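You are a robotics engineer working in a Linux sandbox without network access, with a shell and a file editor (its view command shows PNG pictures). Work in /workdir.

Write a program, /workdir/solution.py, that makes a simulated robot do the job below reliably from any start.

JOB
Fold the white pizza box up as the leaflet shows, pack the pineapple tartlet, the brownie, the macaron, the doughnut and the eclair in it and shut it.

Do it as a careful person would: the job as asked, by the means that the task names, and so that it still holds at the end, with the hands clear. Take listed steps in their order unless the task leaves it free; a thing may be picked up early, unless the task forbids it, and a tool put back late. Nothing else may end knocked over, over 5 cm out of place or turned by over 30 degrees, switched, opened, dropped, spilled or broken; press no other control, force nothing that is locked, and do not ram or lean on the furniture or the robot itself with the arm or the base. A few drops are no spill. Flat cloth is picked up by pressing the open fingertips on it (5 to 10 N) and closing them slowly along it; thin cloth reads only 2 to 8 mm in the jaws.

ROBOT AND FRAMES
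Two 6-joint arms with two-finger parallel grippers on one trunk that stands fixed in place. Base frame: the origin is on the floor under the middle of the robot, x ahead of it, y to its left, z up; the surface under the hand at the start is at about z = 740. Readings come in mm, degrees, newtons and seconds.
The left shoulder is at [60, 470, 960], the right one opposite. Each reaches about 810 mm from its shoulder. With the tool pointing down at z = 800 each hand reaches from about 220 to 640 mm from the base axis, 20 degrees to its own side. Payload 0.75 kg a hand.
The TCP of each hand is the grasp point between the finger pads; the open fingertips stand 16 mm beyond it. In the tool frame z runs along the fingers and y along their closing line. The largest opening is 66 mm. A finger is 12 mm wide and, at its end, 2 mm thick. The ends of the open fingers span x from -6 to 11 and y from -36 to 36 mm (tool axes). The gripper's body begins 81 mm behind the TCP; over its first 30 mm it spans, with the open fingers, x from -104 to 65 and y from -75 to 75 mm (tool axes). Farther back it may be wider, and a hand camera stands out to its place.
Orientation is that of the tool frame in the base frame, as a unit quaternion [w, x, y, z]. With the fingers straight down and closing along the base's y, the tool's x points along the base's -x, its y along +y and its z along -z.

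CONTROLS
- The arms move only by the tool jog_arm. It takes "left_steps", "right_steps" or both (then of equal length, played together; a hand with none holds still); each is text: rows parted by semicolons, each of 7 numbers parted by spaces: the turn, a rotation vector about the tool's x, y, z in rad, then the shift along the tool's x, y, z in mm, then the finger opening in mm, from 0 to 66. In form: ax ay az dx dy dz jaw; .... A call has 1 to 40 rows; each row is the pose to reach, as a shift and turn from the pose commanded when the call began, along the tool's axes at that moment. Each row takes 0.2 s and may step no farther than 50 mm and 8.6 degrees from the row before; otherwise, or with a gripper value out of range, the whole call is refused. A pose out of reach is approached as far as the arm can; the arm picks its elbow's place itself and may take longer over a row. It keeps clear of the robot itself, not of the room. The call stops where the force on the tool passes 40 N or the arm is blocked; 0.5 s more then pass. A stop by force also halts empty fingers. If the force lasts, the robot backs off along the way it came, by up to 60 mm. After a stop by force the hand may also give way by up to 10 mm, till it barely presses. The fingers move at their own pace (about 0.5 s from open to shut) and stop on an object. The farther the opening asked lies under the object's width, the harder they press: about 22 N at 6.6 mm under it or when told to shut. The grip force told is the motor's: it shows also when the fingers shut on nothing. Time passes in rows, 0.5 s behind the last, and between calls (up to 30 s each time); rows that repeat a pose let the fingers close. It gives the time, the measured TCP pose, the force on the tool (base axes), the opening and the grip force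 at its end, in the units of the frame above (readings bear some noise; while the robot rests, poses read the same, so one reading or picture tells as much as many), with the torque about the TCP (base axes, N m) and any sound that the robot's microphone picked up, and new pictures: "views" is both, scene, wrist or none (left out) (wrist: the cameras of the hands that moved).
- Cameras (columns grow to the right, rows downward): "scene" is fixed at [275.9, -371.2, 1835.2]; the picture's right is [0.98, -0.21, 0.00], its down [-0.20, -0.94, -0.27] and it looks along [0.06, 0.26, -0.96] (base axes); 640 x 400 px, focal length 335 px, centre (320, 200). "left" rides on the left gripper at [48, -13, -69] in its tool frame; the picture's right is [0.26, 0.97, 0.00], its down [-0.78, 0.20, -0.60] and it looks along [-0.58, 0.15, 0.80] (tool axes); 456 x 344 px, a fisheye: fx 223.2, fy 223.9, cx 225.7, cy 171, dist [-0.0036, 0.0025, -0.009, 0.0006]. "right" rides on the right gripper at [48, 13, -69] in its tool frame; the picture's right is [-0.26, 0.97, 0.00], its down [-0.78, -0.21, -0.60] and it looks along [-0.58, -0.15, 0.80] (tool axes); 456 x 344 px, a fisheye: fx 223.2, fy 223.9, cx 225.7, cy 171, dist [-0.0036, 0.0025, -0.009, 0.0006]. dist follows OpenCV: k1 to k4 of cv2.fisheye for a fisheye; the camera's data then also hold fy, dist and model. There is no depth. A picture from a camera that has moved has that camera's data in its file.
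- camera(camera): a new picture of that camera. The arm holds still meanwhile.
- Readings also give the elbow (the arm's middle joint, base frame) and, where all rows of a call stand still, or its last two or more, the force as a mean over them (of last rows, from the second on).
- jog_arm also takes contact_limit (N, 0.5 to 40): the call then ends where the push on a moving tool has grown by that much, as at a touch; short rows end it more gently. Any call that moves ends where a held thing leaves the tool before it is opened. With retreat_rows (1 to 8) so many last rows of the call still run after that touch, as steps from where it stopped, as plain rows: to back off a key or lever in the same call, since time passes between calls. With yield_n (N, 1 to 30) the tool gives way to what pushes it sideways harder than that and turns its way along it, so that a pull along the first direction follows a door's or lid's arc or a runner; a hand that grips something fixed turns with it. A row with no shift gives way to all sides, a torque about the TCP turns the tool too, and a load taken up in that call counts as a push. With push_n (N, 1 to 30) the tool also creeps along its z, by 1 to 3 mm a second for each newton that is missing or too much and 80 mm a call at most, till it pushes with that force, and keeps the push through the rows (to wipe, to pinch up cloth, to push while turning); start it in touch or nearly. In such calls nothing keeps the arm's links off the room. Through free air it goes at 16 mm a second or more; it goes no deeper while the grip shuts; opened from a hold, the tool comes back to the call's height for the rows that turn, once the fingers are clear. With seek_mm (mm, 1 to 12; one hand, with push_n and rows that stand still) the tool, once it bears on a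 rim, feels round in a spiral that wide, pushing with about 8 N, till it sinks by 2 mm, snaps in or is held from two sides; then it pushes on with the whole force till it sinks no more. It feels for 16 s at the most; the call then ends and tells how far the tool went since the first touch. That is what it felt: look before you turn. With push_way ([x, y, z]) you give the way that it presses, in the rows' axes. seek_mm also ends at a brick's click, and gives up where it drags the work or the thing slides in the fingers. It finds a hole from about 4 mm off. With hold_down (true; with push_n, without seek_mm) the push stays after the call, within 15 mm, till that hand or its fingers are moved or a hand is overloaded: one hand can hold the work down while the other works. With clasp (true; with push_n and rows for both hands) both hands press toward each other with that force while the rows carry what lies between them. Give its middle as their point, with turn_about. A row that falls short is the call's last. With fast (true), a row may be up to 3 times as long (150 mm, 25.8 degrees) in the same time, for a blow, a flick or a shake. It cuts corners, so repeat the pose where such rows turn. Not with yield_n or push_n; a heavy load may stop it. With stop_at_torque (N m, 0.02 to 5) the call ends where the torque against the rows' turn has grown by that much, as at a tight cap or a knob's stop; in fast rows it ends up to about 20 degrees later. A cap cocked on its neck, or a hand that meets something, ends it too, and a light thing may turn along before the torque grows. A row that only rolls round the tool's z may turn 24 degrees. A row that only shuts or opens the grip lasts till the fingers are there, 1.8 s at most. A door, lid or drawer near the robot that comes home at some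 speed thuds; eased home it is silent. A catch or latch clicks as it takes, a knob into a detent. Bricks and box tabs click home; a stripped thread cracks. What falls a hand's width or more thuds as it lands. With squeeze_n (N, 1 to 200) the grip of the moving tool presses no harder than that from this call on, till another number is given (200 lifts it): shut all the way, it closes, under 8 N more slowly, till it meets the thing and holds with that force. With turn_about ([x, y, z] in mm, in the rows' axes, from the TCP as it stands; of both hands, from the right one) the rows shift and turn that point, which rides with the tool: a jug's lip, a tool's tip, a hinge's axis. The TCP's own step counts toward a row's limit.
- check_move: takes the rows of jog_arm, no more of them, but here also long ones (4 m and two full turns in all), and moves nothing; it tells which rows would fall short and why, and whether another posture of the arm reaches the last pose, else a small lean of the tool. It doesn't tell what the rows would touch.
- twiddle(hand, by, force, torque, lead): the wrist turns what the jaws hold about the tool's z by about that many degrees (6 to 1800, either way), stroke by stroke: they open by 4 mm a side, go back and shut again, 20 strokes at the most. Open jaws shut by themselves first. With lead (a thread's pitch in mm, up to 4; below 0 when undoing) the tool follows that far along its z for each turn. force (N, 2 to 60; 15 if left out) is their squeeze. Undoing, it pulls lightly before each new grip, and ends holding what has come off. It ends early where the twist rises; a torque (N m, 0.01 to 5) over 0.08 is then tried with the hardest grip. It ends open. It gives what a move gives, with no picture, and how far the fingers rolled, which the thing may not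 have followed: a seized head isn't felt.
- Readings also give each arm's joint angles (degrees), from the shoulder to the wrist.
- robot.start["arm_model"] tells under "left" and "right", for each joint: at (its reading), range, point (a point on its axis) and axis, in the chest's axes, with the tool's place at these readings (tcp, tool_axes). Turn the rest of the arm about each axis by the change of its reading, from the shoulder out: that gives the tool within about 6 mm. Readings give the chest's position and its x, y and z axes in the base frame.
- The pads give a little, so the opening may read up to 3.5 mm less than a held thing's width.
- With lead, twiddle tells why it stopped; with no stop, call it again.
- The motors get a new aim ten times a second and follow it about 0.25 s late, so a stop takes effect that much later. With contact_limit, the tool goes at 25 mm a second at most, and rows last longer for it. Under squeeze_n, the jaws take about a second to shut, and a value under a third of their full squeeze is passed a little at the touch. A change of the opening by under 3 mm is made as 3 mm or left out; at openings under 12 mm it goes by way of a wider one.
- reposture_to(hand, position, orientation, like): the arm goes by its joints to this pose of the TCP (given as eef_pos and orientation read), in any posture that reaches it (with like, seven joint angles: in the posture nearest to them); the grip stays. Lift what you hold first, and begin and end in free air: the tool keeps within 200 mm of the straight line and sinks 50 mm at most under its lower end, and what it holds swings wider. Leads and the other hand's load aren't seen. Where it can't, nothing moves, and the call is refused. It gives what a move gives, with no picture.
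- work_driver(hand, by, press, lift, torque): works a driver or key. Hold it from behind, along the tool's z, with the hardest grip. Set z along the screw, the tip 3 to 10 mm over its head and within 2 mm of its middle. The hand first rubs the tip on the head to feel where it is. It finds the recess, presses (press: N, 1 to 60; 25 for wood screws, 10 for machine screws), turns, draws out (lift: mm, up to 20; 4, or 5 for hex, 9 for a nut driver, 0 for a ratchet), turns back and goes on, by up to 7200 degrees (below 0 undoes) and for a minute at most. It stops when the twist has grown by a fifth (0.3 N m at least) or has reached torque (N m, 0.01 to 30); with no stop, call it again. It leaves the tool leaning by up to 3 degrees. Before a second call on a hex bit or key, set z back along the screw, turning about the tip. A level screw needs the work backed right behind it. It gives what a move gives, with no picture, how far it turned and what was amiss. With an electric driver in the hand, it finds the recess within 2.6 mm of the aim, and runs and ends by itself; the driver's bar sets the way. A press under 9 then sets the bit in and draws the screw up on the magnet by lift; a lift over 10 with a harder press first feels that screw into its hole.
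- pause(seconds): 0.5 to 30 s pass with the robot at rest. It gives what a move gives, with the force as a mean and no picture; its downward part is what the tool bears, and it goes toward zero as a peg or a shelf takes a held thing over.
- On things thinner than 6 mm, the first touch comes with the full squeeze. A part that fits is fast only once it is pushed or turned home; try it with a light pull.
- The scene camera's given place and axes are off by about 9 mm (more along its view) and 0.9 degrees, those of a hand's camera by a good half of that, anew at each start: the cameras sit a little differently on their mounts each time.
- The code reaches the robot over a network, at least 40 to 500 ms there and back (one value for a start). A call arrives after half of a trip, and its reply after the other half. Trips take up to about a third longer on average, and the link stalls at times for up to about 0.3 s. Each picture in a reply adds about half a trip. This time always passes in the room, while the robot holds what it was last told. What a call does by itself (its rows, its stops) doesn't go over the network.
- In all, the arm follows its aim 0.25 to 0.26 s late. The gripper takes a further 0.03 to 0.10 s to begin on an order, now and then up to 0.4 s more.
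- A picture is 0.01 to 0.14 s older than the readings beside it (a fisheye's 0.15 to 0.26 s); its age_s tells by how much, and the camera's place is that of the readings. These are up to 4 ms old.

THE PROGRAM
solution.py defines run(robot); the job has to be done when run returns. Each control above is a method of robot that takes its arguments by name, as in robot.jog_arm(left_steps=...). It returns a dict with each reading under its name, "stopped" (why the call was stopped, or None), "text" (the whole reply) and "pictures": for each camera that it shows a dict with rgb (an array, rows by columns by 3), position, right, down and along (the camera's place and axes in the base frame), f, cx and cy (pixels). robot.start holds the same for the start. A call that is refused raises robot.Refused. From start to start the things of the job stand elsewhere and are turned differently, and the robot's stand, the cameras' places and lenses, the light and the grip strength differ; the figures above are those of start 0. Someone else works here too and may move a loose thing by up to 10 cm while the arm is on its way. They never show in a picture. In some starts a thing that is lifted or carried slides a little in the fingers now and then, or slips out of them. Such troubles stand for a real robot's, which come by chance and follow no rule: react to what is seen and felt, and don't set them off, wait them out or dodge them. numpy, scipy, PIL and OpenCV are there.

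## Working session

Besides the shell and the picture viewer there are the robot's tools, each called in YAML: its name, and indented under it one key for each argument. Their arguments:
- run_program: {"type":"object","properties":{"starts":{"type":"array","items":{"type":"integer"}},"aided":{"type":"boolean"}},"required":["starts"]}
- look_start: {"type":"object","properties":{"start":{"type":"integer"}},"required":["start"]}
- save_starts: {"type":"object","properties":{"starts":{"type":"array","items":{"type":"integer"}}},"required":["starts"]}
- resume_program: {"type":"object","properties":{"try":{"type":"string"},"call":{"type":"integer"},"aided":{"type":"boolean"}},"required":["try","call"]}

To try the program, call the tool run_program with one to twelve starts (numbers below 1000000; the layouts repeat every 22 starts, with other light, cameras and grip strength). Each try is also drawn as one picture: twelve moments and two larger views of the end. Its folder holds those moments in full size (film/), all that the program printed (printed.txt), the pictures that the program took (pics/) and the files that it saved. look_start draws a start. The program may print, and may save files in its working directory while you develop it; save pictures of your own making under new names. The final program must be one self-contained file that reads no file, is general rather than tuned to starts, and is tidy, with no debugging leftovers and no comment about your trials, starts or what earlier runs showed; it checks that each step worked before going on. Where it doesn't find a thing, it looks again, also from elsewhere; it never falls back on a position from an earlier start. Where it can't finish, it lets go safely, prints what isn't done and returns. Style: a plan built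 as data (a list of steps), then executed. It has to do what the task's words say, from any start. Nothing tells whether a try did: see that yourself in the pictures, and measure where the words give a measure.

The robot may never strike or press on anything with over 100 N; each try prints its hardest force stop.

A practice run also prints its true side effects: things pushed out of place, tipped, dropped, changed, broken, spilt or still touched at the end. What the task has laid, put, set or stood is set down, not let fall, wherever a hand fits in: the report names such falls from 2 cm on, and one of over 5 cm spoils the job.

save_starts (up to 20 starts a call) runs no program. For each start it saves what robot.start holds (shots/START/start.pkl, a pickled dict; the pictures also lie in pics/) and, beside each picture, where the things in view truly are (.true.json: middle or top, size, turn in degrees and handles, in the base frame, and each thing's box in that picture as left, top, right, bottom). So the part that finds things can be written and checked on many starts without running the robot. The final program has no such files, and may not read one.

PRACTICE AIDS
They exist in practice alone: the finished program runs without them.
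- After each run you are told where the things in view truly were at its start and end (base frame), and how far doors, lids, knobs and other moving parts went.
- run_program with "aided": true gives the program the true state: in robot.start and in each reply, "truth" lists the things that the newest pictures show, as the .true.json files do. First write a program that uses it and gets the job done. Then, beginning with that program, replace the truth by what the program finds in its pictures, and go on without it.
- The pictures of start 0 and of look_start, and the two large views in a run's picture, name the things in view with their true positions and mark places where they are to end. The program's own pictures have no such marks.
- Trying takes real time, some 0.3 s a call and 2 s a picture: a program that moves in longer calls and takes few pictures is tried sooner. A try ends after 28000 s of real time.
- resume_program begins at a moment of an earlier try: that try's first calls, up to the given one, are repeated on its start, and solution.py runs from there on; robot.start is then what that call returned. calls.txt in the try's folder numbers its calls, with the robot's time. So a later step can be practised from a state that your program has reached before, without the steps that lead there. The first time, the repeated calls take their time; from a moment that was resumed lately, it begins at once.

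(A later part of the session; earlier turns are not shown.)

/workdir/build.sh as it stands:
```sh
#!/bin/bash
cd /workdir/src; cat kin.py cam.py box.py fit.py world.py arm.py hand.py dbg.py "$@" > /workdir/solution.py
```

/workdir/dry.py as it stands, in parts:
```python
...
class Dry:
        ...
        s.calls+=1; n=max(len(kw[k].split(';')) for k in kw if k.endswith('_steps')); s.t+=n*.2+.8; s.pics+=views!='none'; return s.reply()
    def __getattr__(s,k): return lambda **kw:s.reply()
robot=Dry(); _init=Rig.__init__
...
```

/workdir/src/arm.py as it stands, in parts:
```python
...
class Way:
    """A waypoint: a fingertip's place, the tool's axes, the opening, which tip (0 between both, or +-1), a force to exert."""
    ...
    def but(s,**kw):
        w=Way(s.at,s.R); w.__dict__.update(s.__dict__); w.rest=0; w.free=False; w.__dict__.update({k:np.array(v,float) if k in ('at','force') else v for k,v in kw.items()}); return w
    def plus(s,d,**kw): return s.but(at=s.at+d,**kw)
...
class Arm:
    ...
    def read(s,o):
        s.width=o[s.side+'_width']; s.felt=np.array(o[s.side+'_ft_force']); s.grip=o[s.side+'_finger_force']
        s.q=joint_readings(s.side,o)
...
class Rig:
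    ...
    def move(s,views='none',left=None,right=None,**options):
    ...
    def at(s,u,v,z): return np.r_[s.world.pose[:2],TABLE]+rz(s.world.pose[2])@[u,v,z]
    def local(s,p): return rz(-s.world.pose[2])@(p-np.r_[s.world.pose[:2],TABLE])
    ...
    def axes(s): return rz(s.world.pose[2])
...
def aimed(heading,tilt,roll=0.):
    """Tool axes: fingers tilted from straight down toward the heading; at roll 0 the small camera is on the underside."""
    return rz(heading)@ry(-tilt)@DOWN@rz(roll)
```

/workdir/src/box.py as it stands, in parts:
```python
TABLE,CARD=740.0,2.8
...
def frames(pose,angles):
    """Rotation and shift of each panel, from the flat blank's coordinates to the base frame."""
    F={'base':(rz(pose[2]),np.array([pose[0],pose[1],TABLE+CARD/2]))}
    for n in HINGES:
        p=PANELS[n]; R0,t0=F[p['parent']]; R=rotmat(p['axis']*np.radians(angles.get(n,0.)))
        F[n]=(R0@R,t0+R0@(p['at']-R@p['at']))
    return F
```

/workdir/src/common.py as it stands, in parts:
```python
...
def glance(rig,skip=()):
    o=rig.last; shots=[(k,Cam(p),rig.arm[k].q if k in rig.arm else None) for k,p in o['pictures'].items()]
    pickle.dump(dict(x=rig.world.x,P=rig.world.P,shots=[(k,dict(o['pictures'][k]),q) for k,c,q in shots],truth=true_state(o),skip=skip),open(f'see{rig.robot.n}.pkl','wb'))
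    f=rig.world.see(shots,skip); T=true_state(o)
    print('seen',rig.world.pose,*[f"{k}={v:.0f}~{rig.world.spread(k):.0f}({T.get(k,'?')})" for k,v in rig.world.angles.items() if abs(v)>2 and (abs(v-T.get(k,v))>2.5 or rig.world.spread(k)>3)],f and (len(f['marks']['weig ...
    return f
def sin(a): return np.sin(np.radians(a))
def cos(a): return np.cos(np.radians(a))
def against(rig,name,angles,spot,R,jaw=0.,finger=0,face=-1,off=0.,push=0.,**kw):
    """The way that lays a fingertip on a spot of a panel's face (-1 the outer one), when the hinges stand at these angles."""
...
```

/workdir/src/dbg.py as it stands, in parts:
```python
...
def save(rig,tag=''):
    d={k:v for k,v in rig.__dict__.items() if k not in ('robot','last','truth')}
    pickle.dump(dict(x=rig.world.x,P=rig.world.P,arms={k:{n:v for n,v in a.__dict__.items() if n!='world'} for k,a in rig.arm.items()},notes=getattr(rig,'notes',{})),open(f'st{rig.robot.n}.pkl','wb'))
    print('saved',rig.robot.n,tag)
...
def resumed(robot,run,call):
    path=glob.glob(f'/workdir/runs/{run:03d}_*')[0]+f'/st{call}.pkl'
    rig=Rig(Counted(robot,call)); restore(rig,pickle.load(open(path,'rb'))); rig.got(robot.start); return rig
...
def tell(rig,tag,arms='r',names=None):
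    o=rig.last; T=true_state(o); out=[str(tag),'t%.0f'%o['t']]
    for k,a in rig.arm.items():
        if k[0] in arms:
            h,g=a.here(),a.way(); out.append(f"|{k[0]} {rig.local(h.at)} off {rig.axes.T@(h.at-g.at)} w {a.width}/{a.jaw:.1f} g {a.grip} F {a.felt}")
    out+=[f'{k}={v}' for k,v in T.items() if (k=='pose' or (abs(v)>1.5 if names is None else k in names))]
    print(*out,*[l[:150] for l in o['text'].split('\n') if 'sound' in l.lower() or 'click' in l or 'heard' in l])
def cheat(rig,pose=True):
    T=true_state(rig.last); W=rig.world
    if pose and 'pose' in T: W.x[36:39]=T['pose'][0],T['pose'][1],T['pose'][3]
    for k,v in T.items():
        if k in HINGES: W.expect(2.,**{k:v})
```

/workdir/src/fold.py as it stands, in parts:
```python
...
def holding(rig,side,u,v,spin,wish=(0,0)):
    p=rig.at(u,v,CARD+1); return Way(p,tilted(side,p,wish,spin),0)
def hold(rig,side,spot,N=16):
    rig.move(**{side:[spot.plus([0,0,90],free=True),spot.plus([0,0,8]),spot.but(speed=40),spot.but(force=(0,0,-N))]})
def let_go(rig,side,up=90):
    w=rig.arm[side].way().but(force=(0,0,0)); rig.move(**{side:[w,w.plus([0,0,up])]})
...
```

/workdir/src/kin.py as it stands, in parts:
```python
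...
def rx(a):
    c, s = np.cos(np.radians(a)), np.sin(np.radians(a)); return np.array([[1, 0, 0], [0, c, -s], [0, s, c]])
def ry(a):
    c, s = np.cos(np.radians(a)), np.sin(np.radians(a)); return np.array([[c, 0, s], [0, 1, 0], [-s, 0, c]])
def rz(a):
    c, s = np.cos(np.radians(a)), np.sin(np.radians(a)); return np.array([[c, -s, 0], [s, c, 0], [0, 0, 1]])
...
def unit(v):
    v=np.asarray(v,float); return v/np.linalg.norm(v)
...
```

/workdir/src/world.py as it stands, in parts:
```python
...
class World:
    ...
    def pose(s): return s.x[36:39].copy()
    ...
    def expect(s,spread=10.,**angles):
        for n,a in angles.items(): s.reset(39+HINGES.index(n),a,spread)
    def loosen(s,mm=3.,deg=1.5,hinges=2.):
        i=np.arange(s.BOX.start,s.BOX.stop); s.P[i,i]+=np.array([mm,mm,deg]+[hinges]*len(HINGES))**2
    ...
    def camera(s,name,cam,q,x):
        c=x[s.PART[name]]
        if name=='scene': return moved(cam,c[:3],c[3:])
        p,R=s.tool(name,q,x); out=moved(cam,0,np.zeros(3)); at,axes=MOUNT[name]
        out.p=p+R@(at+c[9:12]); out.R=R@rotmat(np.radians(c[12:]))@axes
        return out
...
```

View /workdir/v/a.png

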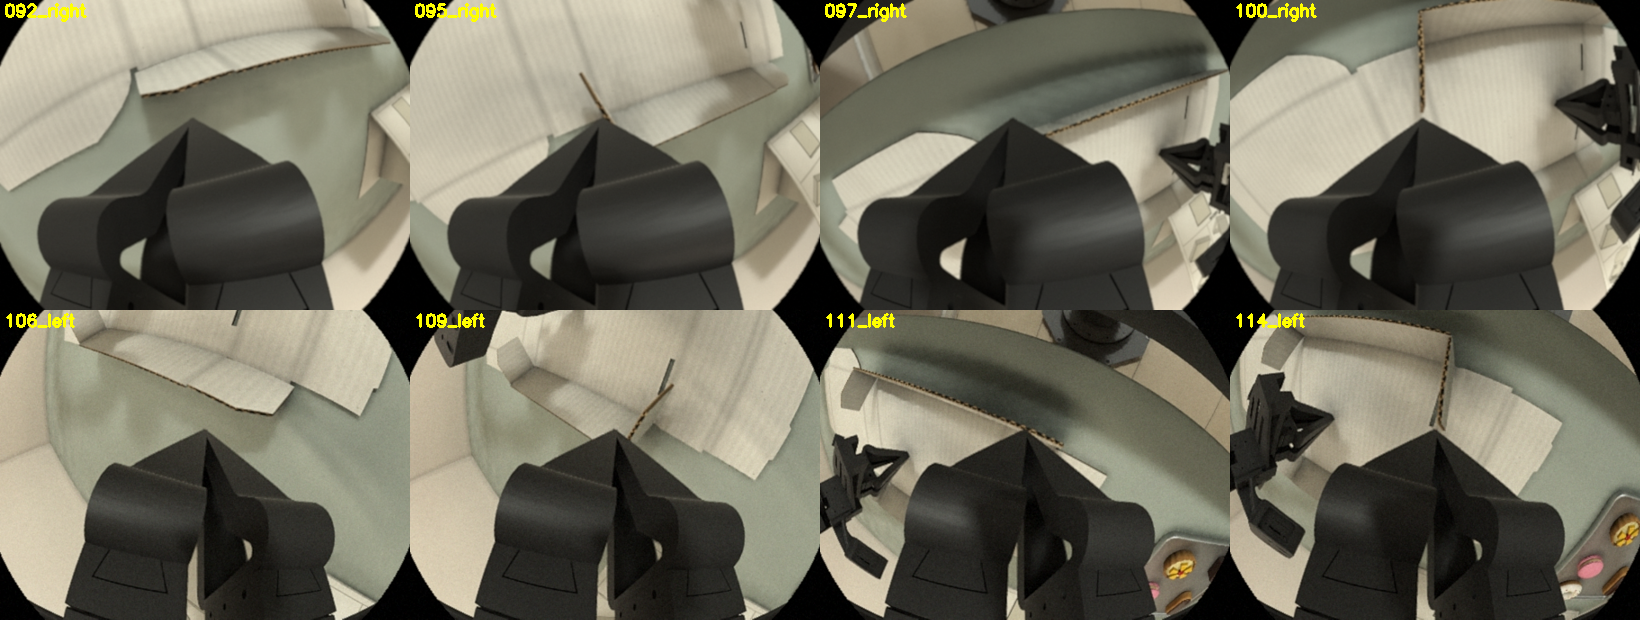

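```bash
cd /workdir
cat > src/front.py <<'EOF'
def pinch_lift(rig,side,at,heading,length,angle,lean_to,tilt=0,roll=-90,inset=8.,first=False):
    arm=rig.arm[side]; finger=-np.sign(roll)
    def pin(lean,jaw,inward=0.,down=19.,**kw):
        A=rig.axes@rz(heading)
        return Way(rig.at(*at,CARD+1.8*max(0,sin(lean)))-A[:,0]*inset,A@ry(-lean)@rx(tilt)@aimed(0,0,roll),jaw,finger,A@[-inward,0,-down],**kw)
    span=inset+length*cos(angle); wide=min(66,span+12)
    if first: rig.move(**{side:pin(-3,wide,down=0).plus([0,0,30],rest=2,free=True)},views='wrist'); glance(rig)
    rig.move(**{side:[pin(-3,wide,down=0).plus([0,0,5]),pin(-3,wide,down=0,speed=25),pin(-3,wide)]})
    rig.move(**{side:pin(-3,span-1,5,pinch=True,rest=3)},squeeze_n=12); tell(rig,'pinch',side[0])
    leans=np.r_[-2.5,-2,-1.5,-.5,1:lean_to:2.5,lean_to] if angle<3 else np.linspace(2,lean_to,13)
    for part in np.array_split(leans,2):
        rig.move(**{side:[pin(x,arm.width-1,10,pinch=True) for x in part]}); tell(rig,part[-1],side[0])
    rig.move(**{side:[pin(lean_to,min(66,arm.width+20),down=14),pin(lean_to*.6,wide,down=8),pin(5,wide,down=0).plus([0,0,4]),pin(0,wide,down=0).plus([0,0,30],rest=2)]},squeeze_n=200,views='wrist')
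def slide_box(rig,side,spot,goal):
    d=np.r_[goal-rig.world.pose[:2],0]; w=spot.but(force=(0,0,-12))
    rig.move(**{side:[w,w.but(force=w.force+unit(d)*8),w.plus(d,force=w.force+unit(d)*8,speed=50),w.plus(d,rest=1)]})
    rig.world.x[36:38]=goal; rig.world.loosen(5,2,0)
def raise_front(rig):
    W=rig.world; R=rig.axes@aimed(-90,35,-90); a=W.angles['inner']; lower=int(-np.sign(R[2,1]))
    def way(th,**kw):
        reach=min(16,(48.7*sin(a)-2)/sin(49))*cos(max(49-a-th,0))
        return against(rig,'inner',dict(front=th,top=th*.04,inner=a+th*.04),(0,213.1-reach),R,34,lower,**kw)
    return way
def roll_way(rig,th,roll,off=0.,close=0.,**kw):
    angles=dict(front=th,top=min(roll/2,90),inner=roll/2); F=frames(rig.world.pose,angles)
    place=lambda n,v:rig.local(F[n][0]@[0,v,-CARD/2]+F[n][1])
    a,b=place('inner',199),place('front',106.6+np.interp(roll,[60,90,135,180],[35,30,25,19]))+[0,off,0]
    tilt=min(50,np.degrees(np.arctan2(a[2]-b[2],b[1]-a[1]))); R=rig.axes@ry(-np.interp(roll,[90,150],[0,8]))@aimed(-90,tilt,-90)
    return against(rig,'inner',angles,(0,199),R,max(0,min(52,np.linalg.norm(a-b)-2)-close),int(np.sign((rig.axes.T@R[:,1])@[0,-1,1])),**kw)
EOF
cat > src/e16.py <<'EOF'
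def run(robot):
    rig=resumed(robot,38,83); W=rig.world; cheat(rig,False)
    W.expect(3,sideN=60,sideF=59,fearN=75,fearF=75,bearN=74,bearF=74)
    slide_box(rig,'right',rig.arm['right'].way(),np.array([400.,-85])); tell(rig,'slid'); let_go(rig,'right',30)
    rig.move(right=holding(rig,'right',0,-45,90,(0,.5)).plus([0,-40,70]))
    pinch_lift(rig,'left',(12,164.4),90,48.7,0,36,tilt=-10,roll=90,inset=3,first=True)
    W.loosen(8,1.5,0); W.expect(8,inner=15); W.expect(2,top=1,front=1); glance(rig); tell(rig,'lifted','')
    save(rig)
EOF
./build.sh common.py fold.py front.py e16.py; python dry.py
```

```text
Traceback (most recent call last):
  File "/workdir/dry.py", line 56, in <module>
    g['run'](robot); print('time',round(robot.t),'calls',robot.calls,'pics',robot.pics)
    ~~~~~~~~^^^^^^^
  File "solution.py", line 656, in run
    pinch_lift(rig,'left',(12,164.4),90,48.7,0,36,tilt=-10,roll=90,inset=3,first=True)
    ~~~~~~~~~~^^^^^^^^^^^^^^^^^^^^^^^^^^^^^^^^^^^^^^^^^^^^^^^^^^^^^^^^^^^^^^^^^^^^^^^^
  File "solution.py", line 633, in pinch_lift
    rig.move(**{side:[pin(x,arm.width-1,10,pinch=True) for x in part]}); tell(rig,part[-1],side[0])
    ~~~~~~~~^^^^^^^^^^^^^^^^^^^^^^^^^^^^^^^^^^^^^^^^^^^^^^^^^^^^^^^^^^^
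  File "solution.py", line 415, in move
    n=max(s.arm[k].count(*now[k],nxt[k]) for k in paths); rest=max(w.rest for w in nxt.values())
  File "solution.py", line 415, in <genexpr>
    n=max(s.arm[k].count(*now[k],nxt[k]) for k in paths); rest=max(w.rest for w in nxt.values())
          ~~~~~~~~~~~~~~^^^^^^^^^^^^^^^^
  File "solution.py", line 386, in count
    poses=[fk(s.side,q) for q in [qa]+[x[0] for x in s.leg(a,qa,b,n)]]
                                                     ~~~~~^^^^^^^^^^
  File "solution.py", line 378, in leg
    w=blend(a,b,k/n); q=qa+(qb-qa)*k/n if b.free else s.joints(w,q)
                                                      ~~~~~~~~^^^^^
  File "solution.py", line 372, in joints
    if q is None or q[2]<27 or q[4]<12 or np.any(q<LIM[:,0]+2) or np.any(q>LIM[:,1]-2): raise Trouble(f'{s.side} hand cannot reach {np.round(w.at)} {q}')
                                                                                        ^^^^^^^^^^^^^^^^^^^^^^^^^^^^^^^^^^^^^^^^^^^^^^^^^^^^^^^^^^^^^^^^^
dry.Trouble: left hand cannot reach [407.  77. 744.] [ 57.7  68.5  37.5 -26.9 101.8  57.7]
```

```bash
cd /workdir && sed -i "s/48.7,0,36,tilt=-10/48.7,0,30,tilt=-14/" src/e16.py && cat >> src/e16.py <<'EOF'
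    way=raise_front(rig); hold(rig,'right',holding(rig,'right',0,-45,90,(0,.5)),20)
    w=way(0,off=4); z=w.R[:,2]
    rig.move(left=[w.plus(-z*45+[0,0,10],free=True),w.plus(-z*22),w.but(speed=40)]); tell(rig,'under','lr')
    for part in np.array_split(np.linspace(0,96,17),4):
        rig.move(left=[way(x,push=1,speed=60) for x in part]); tell(rig,part[-1],'l')
    rig.move(left=[way(x,off=o) for x,o in ((80,0),(65,2),(50,5))]+[way(48,off=5).plus(-z*40,rest=2)],views='wrist'); tell(rig,'rest','l')
    save(rig)
EOF
./build.sh common.py fold.py front.py e16.py; python dry.py
```

```text
7 pinch_lift 633 | left body 2 camera/fearN 7/8
8 pinch_lift 634 | left body 3 camera/fearN 0/17
9 hold 604 | right body 8 rail/bearF 6/17
time 43 calls 16 pics 3
```

```bash
cd /workdir && sed -i "s/(12,164.4)/(22,164.4)/" src/e16.py && ./build.sh common.py fold.py front.py e16.py; python dry.py
```

```text
7 pinch_lift 633 | left body 8 camera/fearN 7/8
8 pinch_lift 634 | left body 9 camera/fearN 0/17
9 hold 604 | right body 8 rail/bearF 6/17
time 43 calls 16 pics 3
```

resume_program:
  try: "038_start10"
  call: 83
  aided: true

```text
start 10: the program ran to its end; ended at 256 s after 16 calls; force stops 0; side effects: sweets box is still touched; picture: runs/039_start10/film.png
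truly, at the start (base frame, mm): white pizza box middle [426.0, -47.0, 741.0], turned 176.0 degrees; pineapple tartlet middle [353.0, 271.0, 756.0], turned -76.0 degrees; white pizza box inside top [426.0, -49.0, 743.0], turned 176.0 degrees; brownie middle [329.0, 370.0, 755.0], turned -64.0 degrees; macaron middle [433.0, 284.0, 756.0], turned -76.0 degrees; doughnut middle [508.0, 310.0, 754.0], turned -76.0 degrees; eclair middle [449.0, 397.0, 755.0], turned -68.0 degrees; white pizza box right side middle [299.0, -37.0, 741.0], turned to 0.0 degrees (shut 90.0, open 0.0); white pizza box right front ear middle [310.0, 95.0, 741.0], turned to -0.0 degrees (shut 90.0, open 0.0); white pizza box front wall middle [436.0, 85.0, 741.0], turned to -0.0 degrees (shut 90.0, open 0.0); white pizza box wall top middle [439.0, 113.0, 741.0], turned to -0.0 degrees (shut 90.0, open 0.0); white pizza box right back ear middle [289.0, -169.0, 741.0], turned to 0.0 degrees (shut 90.0, open 0.0); white pizza box inner wall middle [441.0, 142.0, 741.0], turned to 0.0 degrees (shut 90.0, open 0.0); baking tray middle [417.0, 338.0, 746.0], turned -76.0 degrees; white pizza box back wall middle [416.0, -179.0, 741.0], turned to -0.0 degrees (shut 90.0, open 0.0); white pizza box left side middle [553.0, -57.0, 741.0], turned to 0.0 degrees (shut 90.0, open 0.0)
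truly, at the end (base frame, mm): white pizza box middle [398.0, -95.0, 741.0], turned -178.0 degrees; pineapple tartlet middle [353.0, 271.0, 756.0], turned -76.0 degrees; white pizza box inside top [398.0, -96.0, 743.0], turned -178.0 degrees; brownie middle [329.0, 370.0, 755.0], turned -64.0 degrees; macaron middle [433.0, 284.0, 756.0], turned -76.0 degrees; doughnut middle [508.0, 310.0, 754.0], turned -76.0 degrees; eclair middle [449.0, 397.0, 755.0], turned -68.0 degrees; white pizza box back wall middle [402.0, -227.0, 741.0], turned to 0.1 degrees (shut 90.0, open 0.0); white pizza box right back ear middle [311.0, -209.0, 777.0], turned to 73.0 degrees (shut 90.0, open 0.0); white pizza box left back ear middle [493.0, -203.0, 778.0], turned to 74.6 degrees (shut 90.0, open 0.0); white pizza box right side middle [284.0, -98.0, 764.0], turned to 59.4 degrees (shut 90.0, open 0.0); white pizza box left side middle [514.0, -91.0, 763.0], turned to 57.6 degrees (shut 90.0, open 0.0); white pizza box inner wall middle [393.0, 95.0, 746.0], turned to 7.6 degrees (shut 90.0, open 0.0); white pizza box wall top middle [394.0, 67.0, 742.0], turned to 0.3 degrees (shut 90.0, open 0.0); white pizza box front wall middle [395.0, 38.0, 742.0], turned to 0.8 degrees (shut 90.0, open 0.0); white pizza box left front ear middle [487.0, 19.0, 778.0], turned to 74.4 degrees (shut 90.0, open 0.0)
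truly, parts that move: white pizza box right side turns from 90 (shut) to 0 (open) degrees: 0 at the start, 0 to 87.6 on the way, 59.4 at the end; white pizza box right front ear turns from 90 (shut) to 0 (open) degrees: -0 at the start, -0.3 to 149.4 on the way, 74.8 at the end; white pizza box front wall turns from 90 (shut) to 0 (open) degrees: -0 at the start, -0.2 to 0.8 on the way, 0.8 at the end; white pizza box wall top turns from 90 (shut) to 0 (open) degrees: -0 at the start, -0.1 to 7.4 on the way, 0.3 at the end; white pizza box right back ear turns from 90 (shut) to 0 (open) degrees: 0 at the start, 0 to 144.9 on the way, 73 at the end; white pizza box inner wall turns from 90 (shut) to 0 (open) degrees: 0 at the start, 0 to 25.4 on the way, 7.6 at the end; white pizza box back wall turns from 90 (shut) to 0 (open) degrees: -0 at the start, -0 to 0.1 on the way, 0.1 at the end; white pizza box left side turns from 90 (shut) to 0 (open) degrees: 0 at the start, 0 to 80.1 on the way, 57.6 at the end
slid t220 |r [ -2.9 -29.4   3.4] off [-4.2  0.5 -0.4] w 0.0/0.0 g 25.8 F [ 2.5  5.6 18.1] pose=[398.0, -90.0, 741.0, 2.0, 0] fearN=75.0 sideN=59.4 sideF=57.6 bearN=73.2 bearF=74.8
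seen [401.7 -91.9   1.3] (19, 0.86) [399.0, -90.0, 741.0, 2.0, 0]
pinch t231 |l [ 20.7 164.    2.7] off [-1.3  2.6 -0.1] w 47.9/50.7 g 9.8 F [-2.7  8.1 22.6] pose=[400.0, -90.0, 742.0, 2.0, 0] bearN=73.1 fearF=74.6 bearF=74.7 fearN=74.9 sideN=59.4
11.0 t234 |l [ 20.2 158.5   3.3] off [-1.8 -2.9  0.1] w 47.6/46.9 g 9.8 F [-2.4 11.9 16.9] pose=[399.0, -96.0, 741.0, 2.0, 0] inner=10.6 top=3.1 fearF=74.6 bearN=73.1 bearF=74.7 fearN=74.9 sideN=59.4
30.0 t236 |l [ 20.3 158.    4. ] off [-1.7 -3.4  0.3] w 46.9/46.6 g 9.5 F [-3.4 15.9 16.8] pose=[399.0, -96.0, 741.0, 2.0, 0] inner=25.4 top=7.4 fearF=74.6 bearN=73.1 bearF=74.7 fearN=74.9 sideN=59.4
seen [402.4 -96.8   1.2] inner=5~4(6.1) (20, 0.83) [398.0, -95.0, 742.0, 2.0, 0]
lifted t240 pose=[398.0, -95.0, 742.0, 2.0, 0] inner=6.1 bearN=73.0 fearF=74.5 bearF=74.6 fearN=74.8 sideN=59.4
saved 92 
under t248 |l [  1.3 213.1  -0.4] off [1.3 1.7 2. ] w 34.3/34.0 g 0.2 F [-10.   11.6  10.3] |r [ -0.3 -43.9   5.5] off [-0.3  1.1  1.7] w 0.0/0.0 g 26.0 F [ 7.2  5.1 23.1] pose=[399.0, -94.0, 741.0, 2.0, 0] inner=6.1 bearN=73.0 bearF=74.6 sideN=59.4 sideF=57.6 fearF=74.4
24.0 t249 |l [  0.8 201.2  47.1] off [0.8 0.9 0.9] w 34.3/34.0 g 0.0 F [-0.5  1.4 -7.1] pose=[398.0, -94.0, 741.0, 2.0, 0] inner=7.6 bearN=73.0 bearF=74.6 sideN=59.4 fearF=74.4 sideF=57.6
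48.0 t251 |l [ -0.6 170.1  85.7] off [-0.6 -1.6  3.9] w 34.3/34.0 g 0.0 F [-1.3  2.2 -6.6] pose=[398.0, -94.0, 741.0, 2.0, 0] inner=7.6 bearN=73.0 bearF=74.6 sideN=59.4 fearF=74.4 sideF=57.6
72.0 t252 |l [ -1.9 132.8 101. ] off [-1.9  1.  -0.6] w 34.3/34.0 g 0.0 F [-10.    8.8   0.9] pose=[398.0, -94.0, 741.0, 2.0, 0] bearN=73.0 bearF=74.6 sideN=59.4 fearN=74.8 fearF=74.4 sideF=57.6
96.0 t254 |l [ -2.8  86.8 101.3] off [-2.8 -0.3 -1.4] w 34.3/34.0 g 0.1 F [-10.6  10.8   0.7] pose=[398.0, -94.0, 741.0, 2.0, 0] bearN=73.0 bearF=74.6 sideN=59.4 sideF=57.6 fearN=74.8 fearF=74.4
rest t256 |l [ -0.8 199.3 112.2] off [-0.8  0.4  0.4] w 34.3/34.0 g 0.0 F [ 9.3 -8.5 -4.3] pose=[398.0, -95.0, 741.0, 2.0, 0] bearN=73.0 bearF=74.6 sideN=59.4 sideF=57.6 inner=7.6 fearF=74.4
saved 99
```

```bash
cd /workdir && cat > src/e16.py <<'EOF'
def run(robot):
    rig=resumed(robot,39,92); W=rig.world
    rig.move(right=rig.arm['right'].way().but(jaw=66))
    for a in (15,24):
        pinch_lift(rig,'left',(22,164.4),90,48.7,W.angles['inner'],28,tilt=-14,roll=90,inset=-1)
        W.loosen(8,1.5,0); W.expect(8,inner=a); W.expect(2,top=1,front=1); rig.last['pictures']['right']=rig.robot.camera(camera='right')['pictures']['right']; glance(rig); tell(rig,'lifted','')
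        save(rig)
        if W.angles['inner']>17: break
    way=raise_front(rig); hold(rig,'right',holding(rig,'right',0,-45,90,(0,.5)),20)
    w=way(0,off=4); z=w.R[:,2]
    rig.move(left=[w.plus(-z*45+[0,0,10],free=True),w.plus(-z*22),w.but(speed=40)]); tell(rig,'under','lr')
    for part in np.array_split(np.linspace(0,96,17),4):
        rig.move(left=[way(x,push=1,speed=60) for x in part]); tell(rig,part[-1],'l',('front','top','inner','fearN','fearF'))
    rig.move(left=[way(x,off=o) for x,o in ((80,0),(65,2),(50,5))]+[way(48,off=5).plus(-z*40,rest=2)],views='wrist'); tell(rig,'rest','l')
    save(rig)
EOF
sed -i "s/def __getattr__(s,k): return lambda \*\*kw:s.reply()/def camera(s,camera): return dict(s.reply(),pictures={camera:s.start['pictures'][camera]})\n    def __getattr__(s,k): return lambda **kw:s.reply()/" dry.py
./build.sh common.py fold.py front.py e16.py; python dry.py
```

```text
4 pinch_lift 633 | left body 9 camera/fearN 5/6
5 pinch_lift 634 | left body 10 camera/fearN 0/17
9 pinch_lift 633 | left body 9 camera/fearN 5/6
10 pinch_lift 634 | left body 10 camera/fearN 0/17
11 hold 604 | right body 8 rail/bearF 8/18
time 47 calls 18 pics 3
```

resume_program:
  try: "039_start10"
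  call: 92
  aided: true

```text
start 10: the program ran to its end; ended at 285 s after 20 calls; force stops 0; side effects: sweets box is still touched; picture: runs/040_start10/film.png
truly, at the start (base frame, mm): white pizza box middle [426.0, -47.0, 741.0], turned 176.0 degrees; pineapple tartlet middle [353.0, 271.0, 756.0], turned -76.0 degrees; white pizza box inside top [426.0, -49.0, 743.0], turned 176.0 degrees; brownie middle [329.0, 370.0, 755.0], turned -64.0 degrees; macaron middle [433.0, 284.0, 756.0], turned -76.0 degrees; doughnut middle [508.0, 310.0, 754.0], turned -76.0 degrees; eclair middle [449.0, 397.0, 755.0], turned -68.0 degrees; white pizza box right side middle [299.0, -37.0, 741.0], turned to 0.0 degrees (shut 90.0, open 0.0); white pizza box right front ear middle [310.0, 95.0, 741.0], turned to -0.0 degrees (shut 90.0, open 0.0); white pizza box front wall middle [436.0, 85.0, 741.0], turned to -0.0 degrees (shut 90.0, open 0.0); white pizza box wall top middle [439.0, 113.0, 741.0], turned to -0.0 degrees (shut 90.0, open 0.0); white pizza box right back ear middle [289.0, -169.0, 741.0], turned to 0.0 degrees (shut 90.0, open 0.0); white pizza box inner wall middle [441.0, 142.0, 741.0], turned to 0.0 degrees (shut 90.0, open 0.0); baking tray middle [417.0, 338.0, 746.0], turned -76.0 degrees; white pizza box back wall middle [416.0, -179.0, 741.0], turned to -0.0 degrees (shut 90.0, open 0.0); white pizza box left side middle [553.0, -57.0, 741.0], turned to 0.0 degrees (shut 90.0, open 0.0)
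truly, at the end (base frame, mm): white pizza box middle [392.0, -96.0, 741.0], turned -179.0 degrees; pineapple tartlet middle [353.0, 271.0, 756.0], turned -76.0 degrees; white pizza box inside top [392.0, -97.0, 743.0], turned -179.0 degrees; brownie middle [329.0, 370.0, 755.0], turned -64.0 degrees; macaron middle [433.0, 284.0, 756.0], turned -76.0 degrees; doughnut middle [508.0, 310.0, 754.0], turned -76.0 degrees; eclair middle [449.0, 397.0, 755.0], turned -68.0 degrees; white pizza box back wall middle [394.0, -228.0, 741.0], turned to 0.1 degrees (shut 90.0, open 0.0); white pizza box right back ear middle [302.0, -209.0, 777.0], turned to 72.8 degrees (shut 90.0, open 0.0); white pizza box inner wall middle [389.0, 90.0, 764.0], turned to 9.9 degrees (shut 90.0, open 0.0); white pizza box left back ear middle [485.0, -205.0, 778.0], turned to 74.4 degrees (shut 90.0, open 0.0); white pizza box right side middle [277.0, -98.0, 764.0], turned to 59.4 degrees (shut 90.0, open 0.0); white pizza box wall top middle [389.0, 64.0, 754.0], turned to -0.4 degrees (shut 90.0, open 0.0); white pizza box left side middle [507.0, -94.0, 763.0], turned to 57.6 degrees (shut 90.0, open 0.0); white pizza box front wall middle [390.0, 36.0, 747.0], turned to 13.2 degrees (shut 90.0, open 0.0); white pizza box left front ear middle [481.0, 17.0, 778.0], turned to 74.3 degrees (shut 90.0, open 0.0)
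truly, parts that move: white pizza box right side turns from 90 (shut) to 0 (open) degrees: 0 at the start, 0 to 59.4 on the way, 59.4 at the end; white pizza box right front ear turns from 90 (shut) to 0 (open) degrees: -0 at the start, -0 to 75 on the way, 74.7 at the end; white pizza box front wall turns from 90 (shut) to 0 (open) degrees: -0 at the start, -0.2 to 37.7 on the way, 13.2 at the end; white pizza box wall top turns from 90 (shut) to 0 (open) degrees: -0 at the start, -1.6 to 9 on the way, -0.4 at the end; white pizza box right back ear turns from 90 (shut) to 0 (open) degrees: 0 at the start, 0 to 73.2 on the way, 72.8 at the end; white pizza box inner wall turns from 90 (shut) to 0 (open) degrees: 0 at the start, 0 to 30 on the way, 9.9 at the end; white pizza box back wall turns from 90 (shut) to 0 (open) degrees: -0 at the start, -0 to 0.1 on the way, 0.1 at the end; white pizza box left side turns from 90 (shut) to 0 (open) degrees: 0 at the start, 0 to 57.6 on the way, 57.6 at the end
 g 9.6 F [-6. 16. 18.] pose=[394.0, -99.0, 742.0, 2.0, 0] inner=19.8 bearN=72.9 bearF=74.5 fearN=74.8 sideN=59.4 sideF=57.6
28.0 t251 |l [ 19.  161.    4.1] off [-3.  -4.4  0.5] w 45.5/44.5 g 9.9 F [-3.8 16.1 16.8] pose=[394.0, -99.0, 742.0, 2.0, 0] inner=27.9 top=5.8 bearN=72.9 bearF=74.5 fearN=74.8 sideN=59.4 sideF=57.6
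seen [398.2 -97.8   1.2] inner=5~3(6.3) (92, 0.73) [394.0, -96.0, 742.0, 1.0, 0]
lifted t255 pose=[394.0, -96.0, 742.0, 1.0, 0] inner=6.3 bearN=72.8 bearF=74.4 fearN=74.7 sideN=59.4 sideF=57.6
saved 99 
pinch t261 |l [ 22.4 170.    2.9] off [0.4 4.6 0.1] w 45.8/46.5 g 9.7 F [-0.7  9.5 23.5] pose=[394.0, -92.0, 742.0, 2.0, 0] inner=6.3 fearF=74.3 bearN=72.8 bearF=74.4 fearN=74.7 sideN=59.4
15.0 t263 |l [ 19.7 162.8   3.7] off [-2.3 -2.6  0.4] w 45.5/44.8 g 10.1 F [-3.  12.6 16.4] pose=[391.0, -99.0, 742.0, 1.0, 0] inner=21.2 fearF=74.3 bearF=74.4 bearN=72.8 fearN=74.7 sideF=57.6
28.0 t265 |l [ 19.7 162.4   4.3] off [-2.3 -3.   0.6] w 45.1/44.5 g 9.8 F [-4.4 15.7 16.9] pose=[391.0, -99.0, 742.0, 1.0, 0] inner=30.0 top=5.1 fearF=74.3 bearF=74.4 bearN=72.8 fearN=74.7 sideF=57.6
seen [395.6 -97.7   0.6] inner=8~3(7.3) (91, 0.72) [392.0, -96.0, 742.0, 1.0, 0]
lifted t269 pose=[392.0, -96.0, 742.0, 1.0, 0] inner=7.3 bearF=74.4 fearF=74.3 bearN=72.8 fearN=74.7 sideF=57.6
saved 105 
under t277 |l [  2.1 210.6  -0.6] off [2.1 1.2 1.6] w 34.3/34.0 g 0.1 F [-12.7  12.6  12.6] |r [ -0.7 -44.4   5.4] off [-0.7  0.6  1.6] w 0.0/0.0 g 23.0 F [ 6.3  4.2 23.1] pose=[392.0, -96.0, 741.0, 1.0, 0] inner=7.3 bearN=72.8 bearF=74.4 sideN=59.4 sideF=57.6 fearF=74.3
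24.0 t279 |l [ -1.1 200.   44.8] off [-1.1  3.1 -1. ] w 34.6/34.0 g 1.0 F [-1.4  2.9 -8.3] pose=[392.0, -96.0, 741.0, 1.0, 0] inner=19.5 top=7.9 front=13.9 fearF=74.3 fearN=74.7
48.0 t280 |l [ -0.1 171.4  79.6] off [-0.1  3.2 -0.7] w 34.6/34.0 g 1.0 F [-0.3  1.8 -8.5] pose=[392.0, -96.0, 741.0, 1.0, 0] inner=21.1 top=9.0 front=37.7 fearF=74.3 fearN=74.7
72.0 t281 |l [ -0.1 130.   98.3] off [-0.1  0.7 -0.5] w 34.3/34.0 g 0.0 F [-10.1   8.8   0.8] pose=[392.0, -96.0, 741.0, 1.0, 0] top=-0.4 front=13.2 inner=9.9 fearF=74.3 fearN=74.7
96.0 t283 |l [-2.3 87.  97.8] off [-2.3  0.9 -1.3] w 34.3/34.0 g 0.1 F [-9.  11.5  1.7] pose=[392.0, -96.0, 741.0, 1.0, 0] front=13.2 fearN=74.7 fearF=74.3 top=-0.4
rest t285 |l [ -0.4 194.2 112.2] off [-0.4 -1.3  1.7] w 34.3/34.0 g 0.0 F [ 9.3 -8.2 -5.6] pose=[392.0, -96.0, 741.0, 1.0, 0] bearN=72.8 inner=9.9 bearF=74.4 sideN=59.4 sideF=57.6 front=13.2 fearF=74.3
saved 112
```

```bash
cd /workdir && python - <<'EOF'
s=open('src/front.py').read()
a=s.index("    def way(th,**kw):"); b=s.index("    return way")
s=s[:a]+'''    def way(th,curl=1.,**kw):
        first=min(16,(48.7*sin(a)-2)/sin(49))*cos(49-a); depth=np.interp(th,[0,8,28],[first,first+2,22])
        return against(rig,'inner',dict(front=th,top=min(9,.6*th)*curl,inner=a+min(22-a,th)*curl),(0,213.1-depth),R,34,lower,**kw)
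'''+s[b:]
open('src/front.py','w').write(s)
EOF
cat > src/e16.py <<'EOF'
def run(robot):
    rig=resumed(robot,40,105); W=rig.world; N=('front','top','inner','fearN','fearF','sideN','sideF')
    way=raise_front(rig); hold(rig,'right',holding(rig,'right',0,-45,90,(0,.5)),20)
    w=way(0,off=3); z=w.R[:,2]
    rig.move(left=[w.plus(-z*45+[0,0,10],free=True),w.plus(-z*22),w.but(speed=40)]); tell(rig,'under','l',N)
    for part in np.array_split(np.linspace(0,88,17),3):
        rig.move(left=[way(x,push=1,speed=60) for x in part]); tell(rig,part[-1],'l',N)
    rig.move(left=[way(x,c,off=o) for x,c,o in ((75,.7,0),(60,.4,2),(45,0,5))]+[way(42,0,off=5).plus(-z*40,rest=2)],views='wrist'); tell(rig,'rest','l',N)
    save(rig)
    w=roll_way(rig,42,10,off=10); z=w.R[:,2]
    rig.move(left=[w.plus([0,45,30]),w.plus([0,25,0]),w.but(speed=60)]); tell(rig,'ready','l',N)
    for part in ([(55,20),(70,28),(85,32)],[(90,40),(90,50),(90,60)],[(90,70),(90,80),(90,90)],[(90,100),(90,110),(90,120)],[(90,130),(90,140),(90,150)],[(90,160),(90,170),(90,180)]):
        rig.move(left=[roll_way(rig,*x,speed=50) for x in part],views='wrist' if part[-1][1]%60==0 else 'none'); tell(rig,part[-1],'l',N)
    save(rig)
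    rig.move(left=rig.arm['left'].way().but(pinch=True,rest=4),squeeze_n=200); tell(rig,'pinch','l',N)
    rig.move(left=rig.arm['left'].way().but(pinch=False,jaw=40,rest=3),views='wrist'); tell(rig,'open','l',N); save(rig)
EOF
./build.sh common.py fold.py front.py e16.py; python dry.py
```

```text
0 hold 604 | right body 7 rail/bearF 17/18
11 run 663 | hands-15 1 rail/mount 2/3Traceback (most recent call last):
  File "/workdir/dry.py", line 57, in <module>
    g['run'](robot); print('time',round(robot.t),'calls',robot.calls,'pics',robot.pics)
    ~~~~~~~~^^^^^^^
  File "solution.py", line 663, in run
    rig.move(left=[roll_way(rig,*x,speed=50) for x in part],views='wrist' if part[-1][1]%60==0 else 'none'); tell(rig,part[-1],'l',N)
    ~~~~~~~~^^^^^^^^^^^^^^^^^^^^^^^^^^^^^^^^^^^^^^^^^^^^^^^^^^^^^^^^^^^^^^^^^^^^^^^^^^^^^^^^^^^^^^^^^^^^^^^
  File "solution.py", line 415, in move
    n=max(s.arm[k].count(*now[k],nxt[k]) for k in paths); rest=max(w.rest for w in nxt.values())
  File "solution.py", line 415, in <genexpr>
    n=max(s.arm[k].count(*now[k],nxt[k]) for k in paths); rest=max(w.rest for w in nxt.values())
          ~~~~~~~~~~~~~~^^^^^^^^^^^^^^^^
  File "solution.py", line 386, in count
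    poses=[fk(s.side,q) for q in [qa]+[x[0] for x in s.leg(a,qa,b,n)]]
                                                     ~~~~~^^^^^^^^^^
  File "solution.py", line 378, in leg
    w=blend(a,b,k/n); q=qa+(qb-qa)*k/n if b.free else s.joints(w,q)
                                                      ~~~~~~~~^^^^^
  File "solution.py", line 372, in joints
    if q is None or q[2]<27 or q[4]<12 or np.any(q<LIM[:,0]+2) or np.any(q>LIM[:,1]-2): raise Trouble(f'{s.side} hand cannot reach {np.round(w.at)} {q}')
                                                                                        ^^^^^^^^^^^^^^^^^^^^^^^^^^^^^^^^^^^^^^^^^^^^^^^^^^^^^^^^^^^^^^^^^
dry.Trouble: left hand cannot reach [395.   0. 758.] [ 59.4  75.7  16.1 -14.5  99.1  60.4]
```

```bash
cd /workdir && sed -i "s/tilt=min(50,np.degrees(np.arctan2(a\[2\]-b\[2\],b\[1\]-a\[1\])))/tilt=np.clip(np.degrees(np.arctan2(a[2]-b[2],b[1]-a[1])),6,50)/; s/np.interp(roll,\[90,150\],\[0,8\])/np.interp(roll,[90,150],[0,12])/" src/front.py && ./build.sh common.py fold.py front.py e16.py; python dry.py
```

```text
0 hold 604 | right body 7 rail/bearF 17/18
11 run 663 | hands-15 10 rail/mount 2/3
12 run 663 | hands-15 11 rail/mount 0/3 | left body 11 camera/fearN 2/3
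13 run 665 | left body 11 camera/fearN 4/5
14 run 666 | left body 11 camera/fearN 4/5
time 33 calls 15 pics 5
```

resume_program:
  try: "040_start10"
  call: 105
  aided: true

```text
start 10: the program ran to its end; ended at 300 s after 15 calls; force stops 0; side effects: sweets box is still touched; sweets box inner is still touched; picture: runs/041_start10/film.png
truly, at the start (base frame, mm): white pizza box middle [426.0, -47.0, 741.0], turned 176.0 degrees; pineapple tartlet middle [353.0, 271.0, 756.0], turned -76.0 degrees; white pizza box inside top [426.0, -49.0, 743.0], turned 176.0 degrees; brownie middle [329.0, 370.0, 755.0], turned -64.0 degrees; macaron middle [433.0, 284.0, 756.0], turned -76.0 degrees; doughnut middle [508.0, 310.0, 754.0], turned -76.0 degrees; eclair middle [449.0, 397.0, 755.0], turned -68.0 degrees; white pizza box right side middle [299.0, -37.0, 741.0], turned to 0.0 degrees (shut 90.0, open 0.0); white pizza box right front ear middle [310.0, 95.0, 741.0], turned to -0.0 degrees (shut 90.0, open 0.0); white pizza box front wall middle [436.0, 85.0, 741.0], turned to -0.0 degrees (shut 90.0, open 0.0); white pizza box wall top middle [439.0, 113.0, 741.0], turned to -0.0 degrees (shut 90.0, open 0.0); white pizza box right back ear middle [289.0, -169.0, 741.0], turned to 0.0 degrees (shut 90.0, open 0.0); white pizza box inner wall middle [441.0, 142.0, 741.0], turned to 0.0 degrees (shut 90.0, open 0.0); baking tray middle [417.0, 338.0, 746.0], turned -76.0 degrees; white pizza box back wall middle [416.0, -179.0, 741.0], turned to -0.0 degrees (shut 90.0, open 0.0); white pizza box left side middle [553.0, -57.0, 741.0], turned to 0.0 degrees (shut 90.0, open 0.0)
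truly, at the end (base frame, mm): white pizza box middle [392.0, -96.0, 741.0], turned -179.0 degrees; pineapple tartlet middle [353.0, 271.0, 756.0], turned -76.0 degrees; brownie middle [329.0, 370.0, 755.0], turned -64.0 degrees; macaron middle [433.0, 284.0, 756.0], turned -76.0 degrees; doughnut middle [508.0, 310.0, 754.0], turned -76.0 degrees; eclair middle [449.0, 397.0, 755.0], turned -68.0 degrees; white pizza box wall top middle [390.0, -4.0, 793.0], turned to 38.4 degrees (shut 90.0, open 0.0); white pizza box inner wall middle [391.0, -31.0, 801.0], turned to 26.1 degrees (shut 90.0, open 0.0); white pizza box front wall middle [390.0, 4.0, 766.0], turned to 103.4 degrees (shut 90.0, open 0.0); white pizza box back wall middle [394.0, -228.0, 741.0], turned to 0.1 degrees (shut 90.0, open 0.0); white pizza box left front ear middle [488.0, -13.0, 774.0], turned to 136.5 degrees (shut 90.0, open 0.0); white pizza box right front ear middle [293.0, -16.0, 774.0], turned to 136.6 degrees (shut 90.0, open 0.0); white pizza box right back ear middle [302.0, -209.0, 777.0], turned to 72.8 degrees (shut 90.0, open 0.0); white pizza box left back ear middle [485.0, -206.0, 778.0], turned to 74.3 degrees (shut 90.0, open 0.0); white pizza box right side middle [277.0, -98.0, 763.0], turned to 58.3 degrees (shut 90.0, open 0.0); white pizza box left side middle [507.0, -94.0, 763.0], turned to 58.2 degrees (shut 90.0, open 0.0)
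truly, parts that move: white pizza box right side turns from 90 (shut) to 0 (open) degrees: 0 at the start, 0 to 60.8 on the way, 58.3 at the end; white pizza box right front ear turns from 90 (shut) to 0 (open) degrees: -0 at the start, -0 to 145.7 on the way, 136.6 at the end; white pizza box front wall turns from 90 (shut) to 0 (open) degrees: -0 at the start, -0.2 to 107.9 on the way, 103.4 at the end; white pizza box wall top turns from 90 (shut) to 0 (open) degrees: -0 at the start, -1.6 to 38.4 on the way, 38.4 at the end; white pizza box right back ear turns from 90 (shut) to 0 (open) degrees: 0 at the start, 0 to 73 on the way, 72.8 at the end; white pizza box inner wall turns from 90 (shut) to 0 (open) degrees: 0 at the start, 0 to 32.5 on the way, 26.1 at the end; white pizza box back wall turns from 90 (shut) to 0 (open) degrees: -0 at the start, -0 to 0.1 on the way, 0.1 at the end; white pizza box left side turns from 90 (shut) to 0 (open) degrees: 0 at the start, 0 to 58.2 on the way, 58.2 at the end
6  7.2 -2.1] w 35.0/34.0 g 1.5 F [-8.6 11.8  2.5] pose=[392.0, -96.0, 741.0, 1.0, 0] inner=23.3 top=10.3 front=21.8 fearF=74.3 fearN=74.7 sideN=59.4
60.5 t281 |l [  0.7 139.3  78.2] off [ 0.7  4.1 -0.7] w 34.6/34.0 g 1.0 F [-8.3 11.4  2. ] pose=[392.0, -96.0, 741.0, 1.0, 0] inner=21.3 top=9.3 front=57.3 fearF=74.3 fearN=74.7 sideN=59.4
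88.0 t282 |l [ 1.4 98.6 82.9] off [ 1.4  2.6 -0.4] w 34.6/34.0 g 0.7 F [-10.6  12.9   1.4] pose=[392.0, -96.0, 741.0, 1.0, 0] inner=17.9 top=6.7 front=88.1 fearF=91.6 fearN=91.2 sideN=59.4
rest t285 |l [ -1.  196.   91.2] off [-1.   0.8  2.5] w 34.3/34.0 g 0.0 F [ 8.2 -8.3 -5.6] pose=[392.0, -96.0, 741.0, 1.0, 0] inner=11.5 top=1.4 front=41.1 sideN=59.4 sideF=57.6 fearF=74.7
saved 111 
ready t287 |l [ -3.  175.9  63.9] off [-3.   0.8 -0.2] w 49.3/49.4 g 0.1 F [-6.9  5.7  4.9] pose=[392.0, -96.0, 741.0, 1.0, 0] inner=11.5 top=1.4 front=41.1 sideN=59.4 sideF=57.6 fearN=75.0
(85, 32) t290 |l [ 0.2 98.7 91.6] off [0.2 3.1 1.1] w 52.1/52.0 g 0.1 F [-7.6  9.4  5.2] pose=[392.0, -96.0, 741.0, 1.0, 0] inner=14.8 top=4.4 front=88.4 fearF=90.9 fearN=90.6 sideN=59.4
(90, 60) t291 |l [ 0.4 74.5 82.4] off [0.4 0.5 5.4] w 52.5/50.8 g 1.0 F [-6.1 10.1  7.2] pose=[392.0, -96.0, 741.0, 1.0, 0] top=9.0 inner=20.9 front=100.4 fearF=112.8 fearN=112.6 sideN=59.8
(90, 90) t292 |l [ 0.9 63.6 71.5] off [ 0.9 -3.6 12.7] w 47.9/47.0 g 2.1 F [-8.6  7.1  8.8] pose=[392.0, -96.0, 741.0, 1.0, 0] top=16.5 inner=29.2 front=104.7 fearF=126.6 fearN=126.7 sideN=59.6
(90, 120) t294 |l [ 1.4 59.  60.3] off [  1.4 -10.6  19.9] w 38.5/37.7 g 3.2 F [-7.3  5.9 10. ] pose=[392.0, -96.0, 741.0, 1.0, 0] top=30.4 inner=32.0 front=107.2 fearF=140.0 fearN=140.0 sideN=59.8
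(90, 150) t295 |l [ 1.4 64.7 56.9] off [  1.4 -16.   31.5] w 24.8/24.5 g 3.2 F [  9.5 -18.1   8.1] pose=[392.0, -96.0, 741.0, 1.0, 0] top=35.4 inner=32.5 front=107.9 fearN=145.7 fearF=145.7 sideN=60.8
(90, 180) t296 |l [ 1.7 75.9 58.8] off [  1.7 -21.2  41. ] w 9.4/7.9 g 3.3 F [  6.2 -18.1  12.5] pose=[392.0, -96.0, 741.0, 1.0, 0] top=34.6 inner=26.7 front=106.0 fearN=138.4 fearF=138.4 sideN=59.9
saved 118 
pinch t298 |l [ 2.1 81.1 60. ] off [  2.1 -16.   42.2] w 0.0/7.9 g 24.2 F [  4.  -15.7  15.2] pose=[392.0, -96.0, 741.0, 1.0, 0] inner=25.7 top=35.3 front=102.5 fearN=132.9 fearF=132.8 sideN=59.5
open t300 |l [ 2.6 78.5 59. ] off [  2.6 -18.6  41.2] w 40.6/40.0 g 3.1 F [  5.9 -16.1  12.2] pose=[392.0, -96.0, 741.0, 1.0, 0] top=38.4 inner=26.1 front=103.4 fearF=136.5 fearN=136.6 sideN=58.3
saved 120
```

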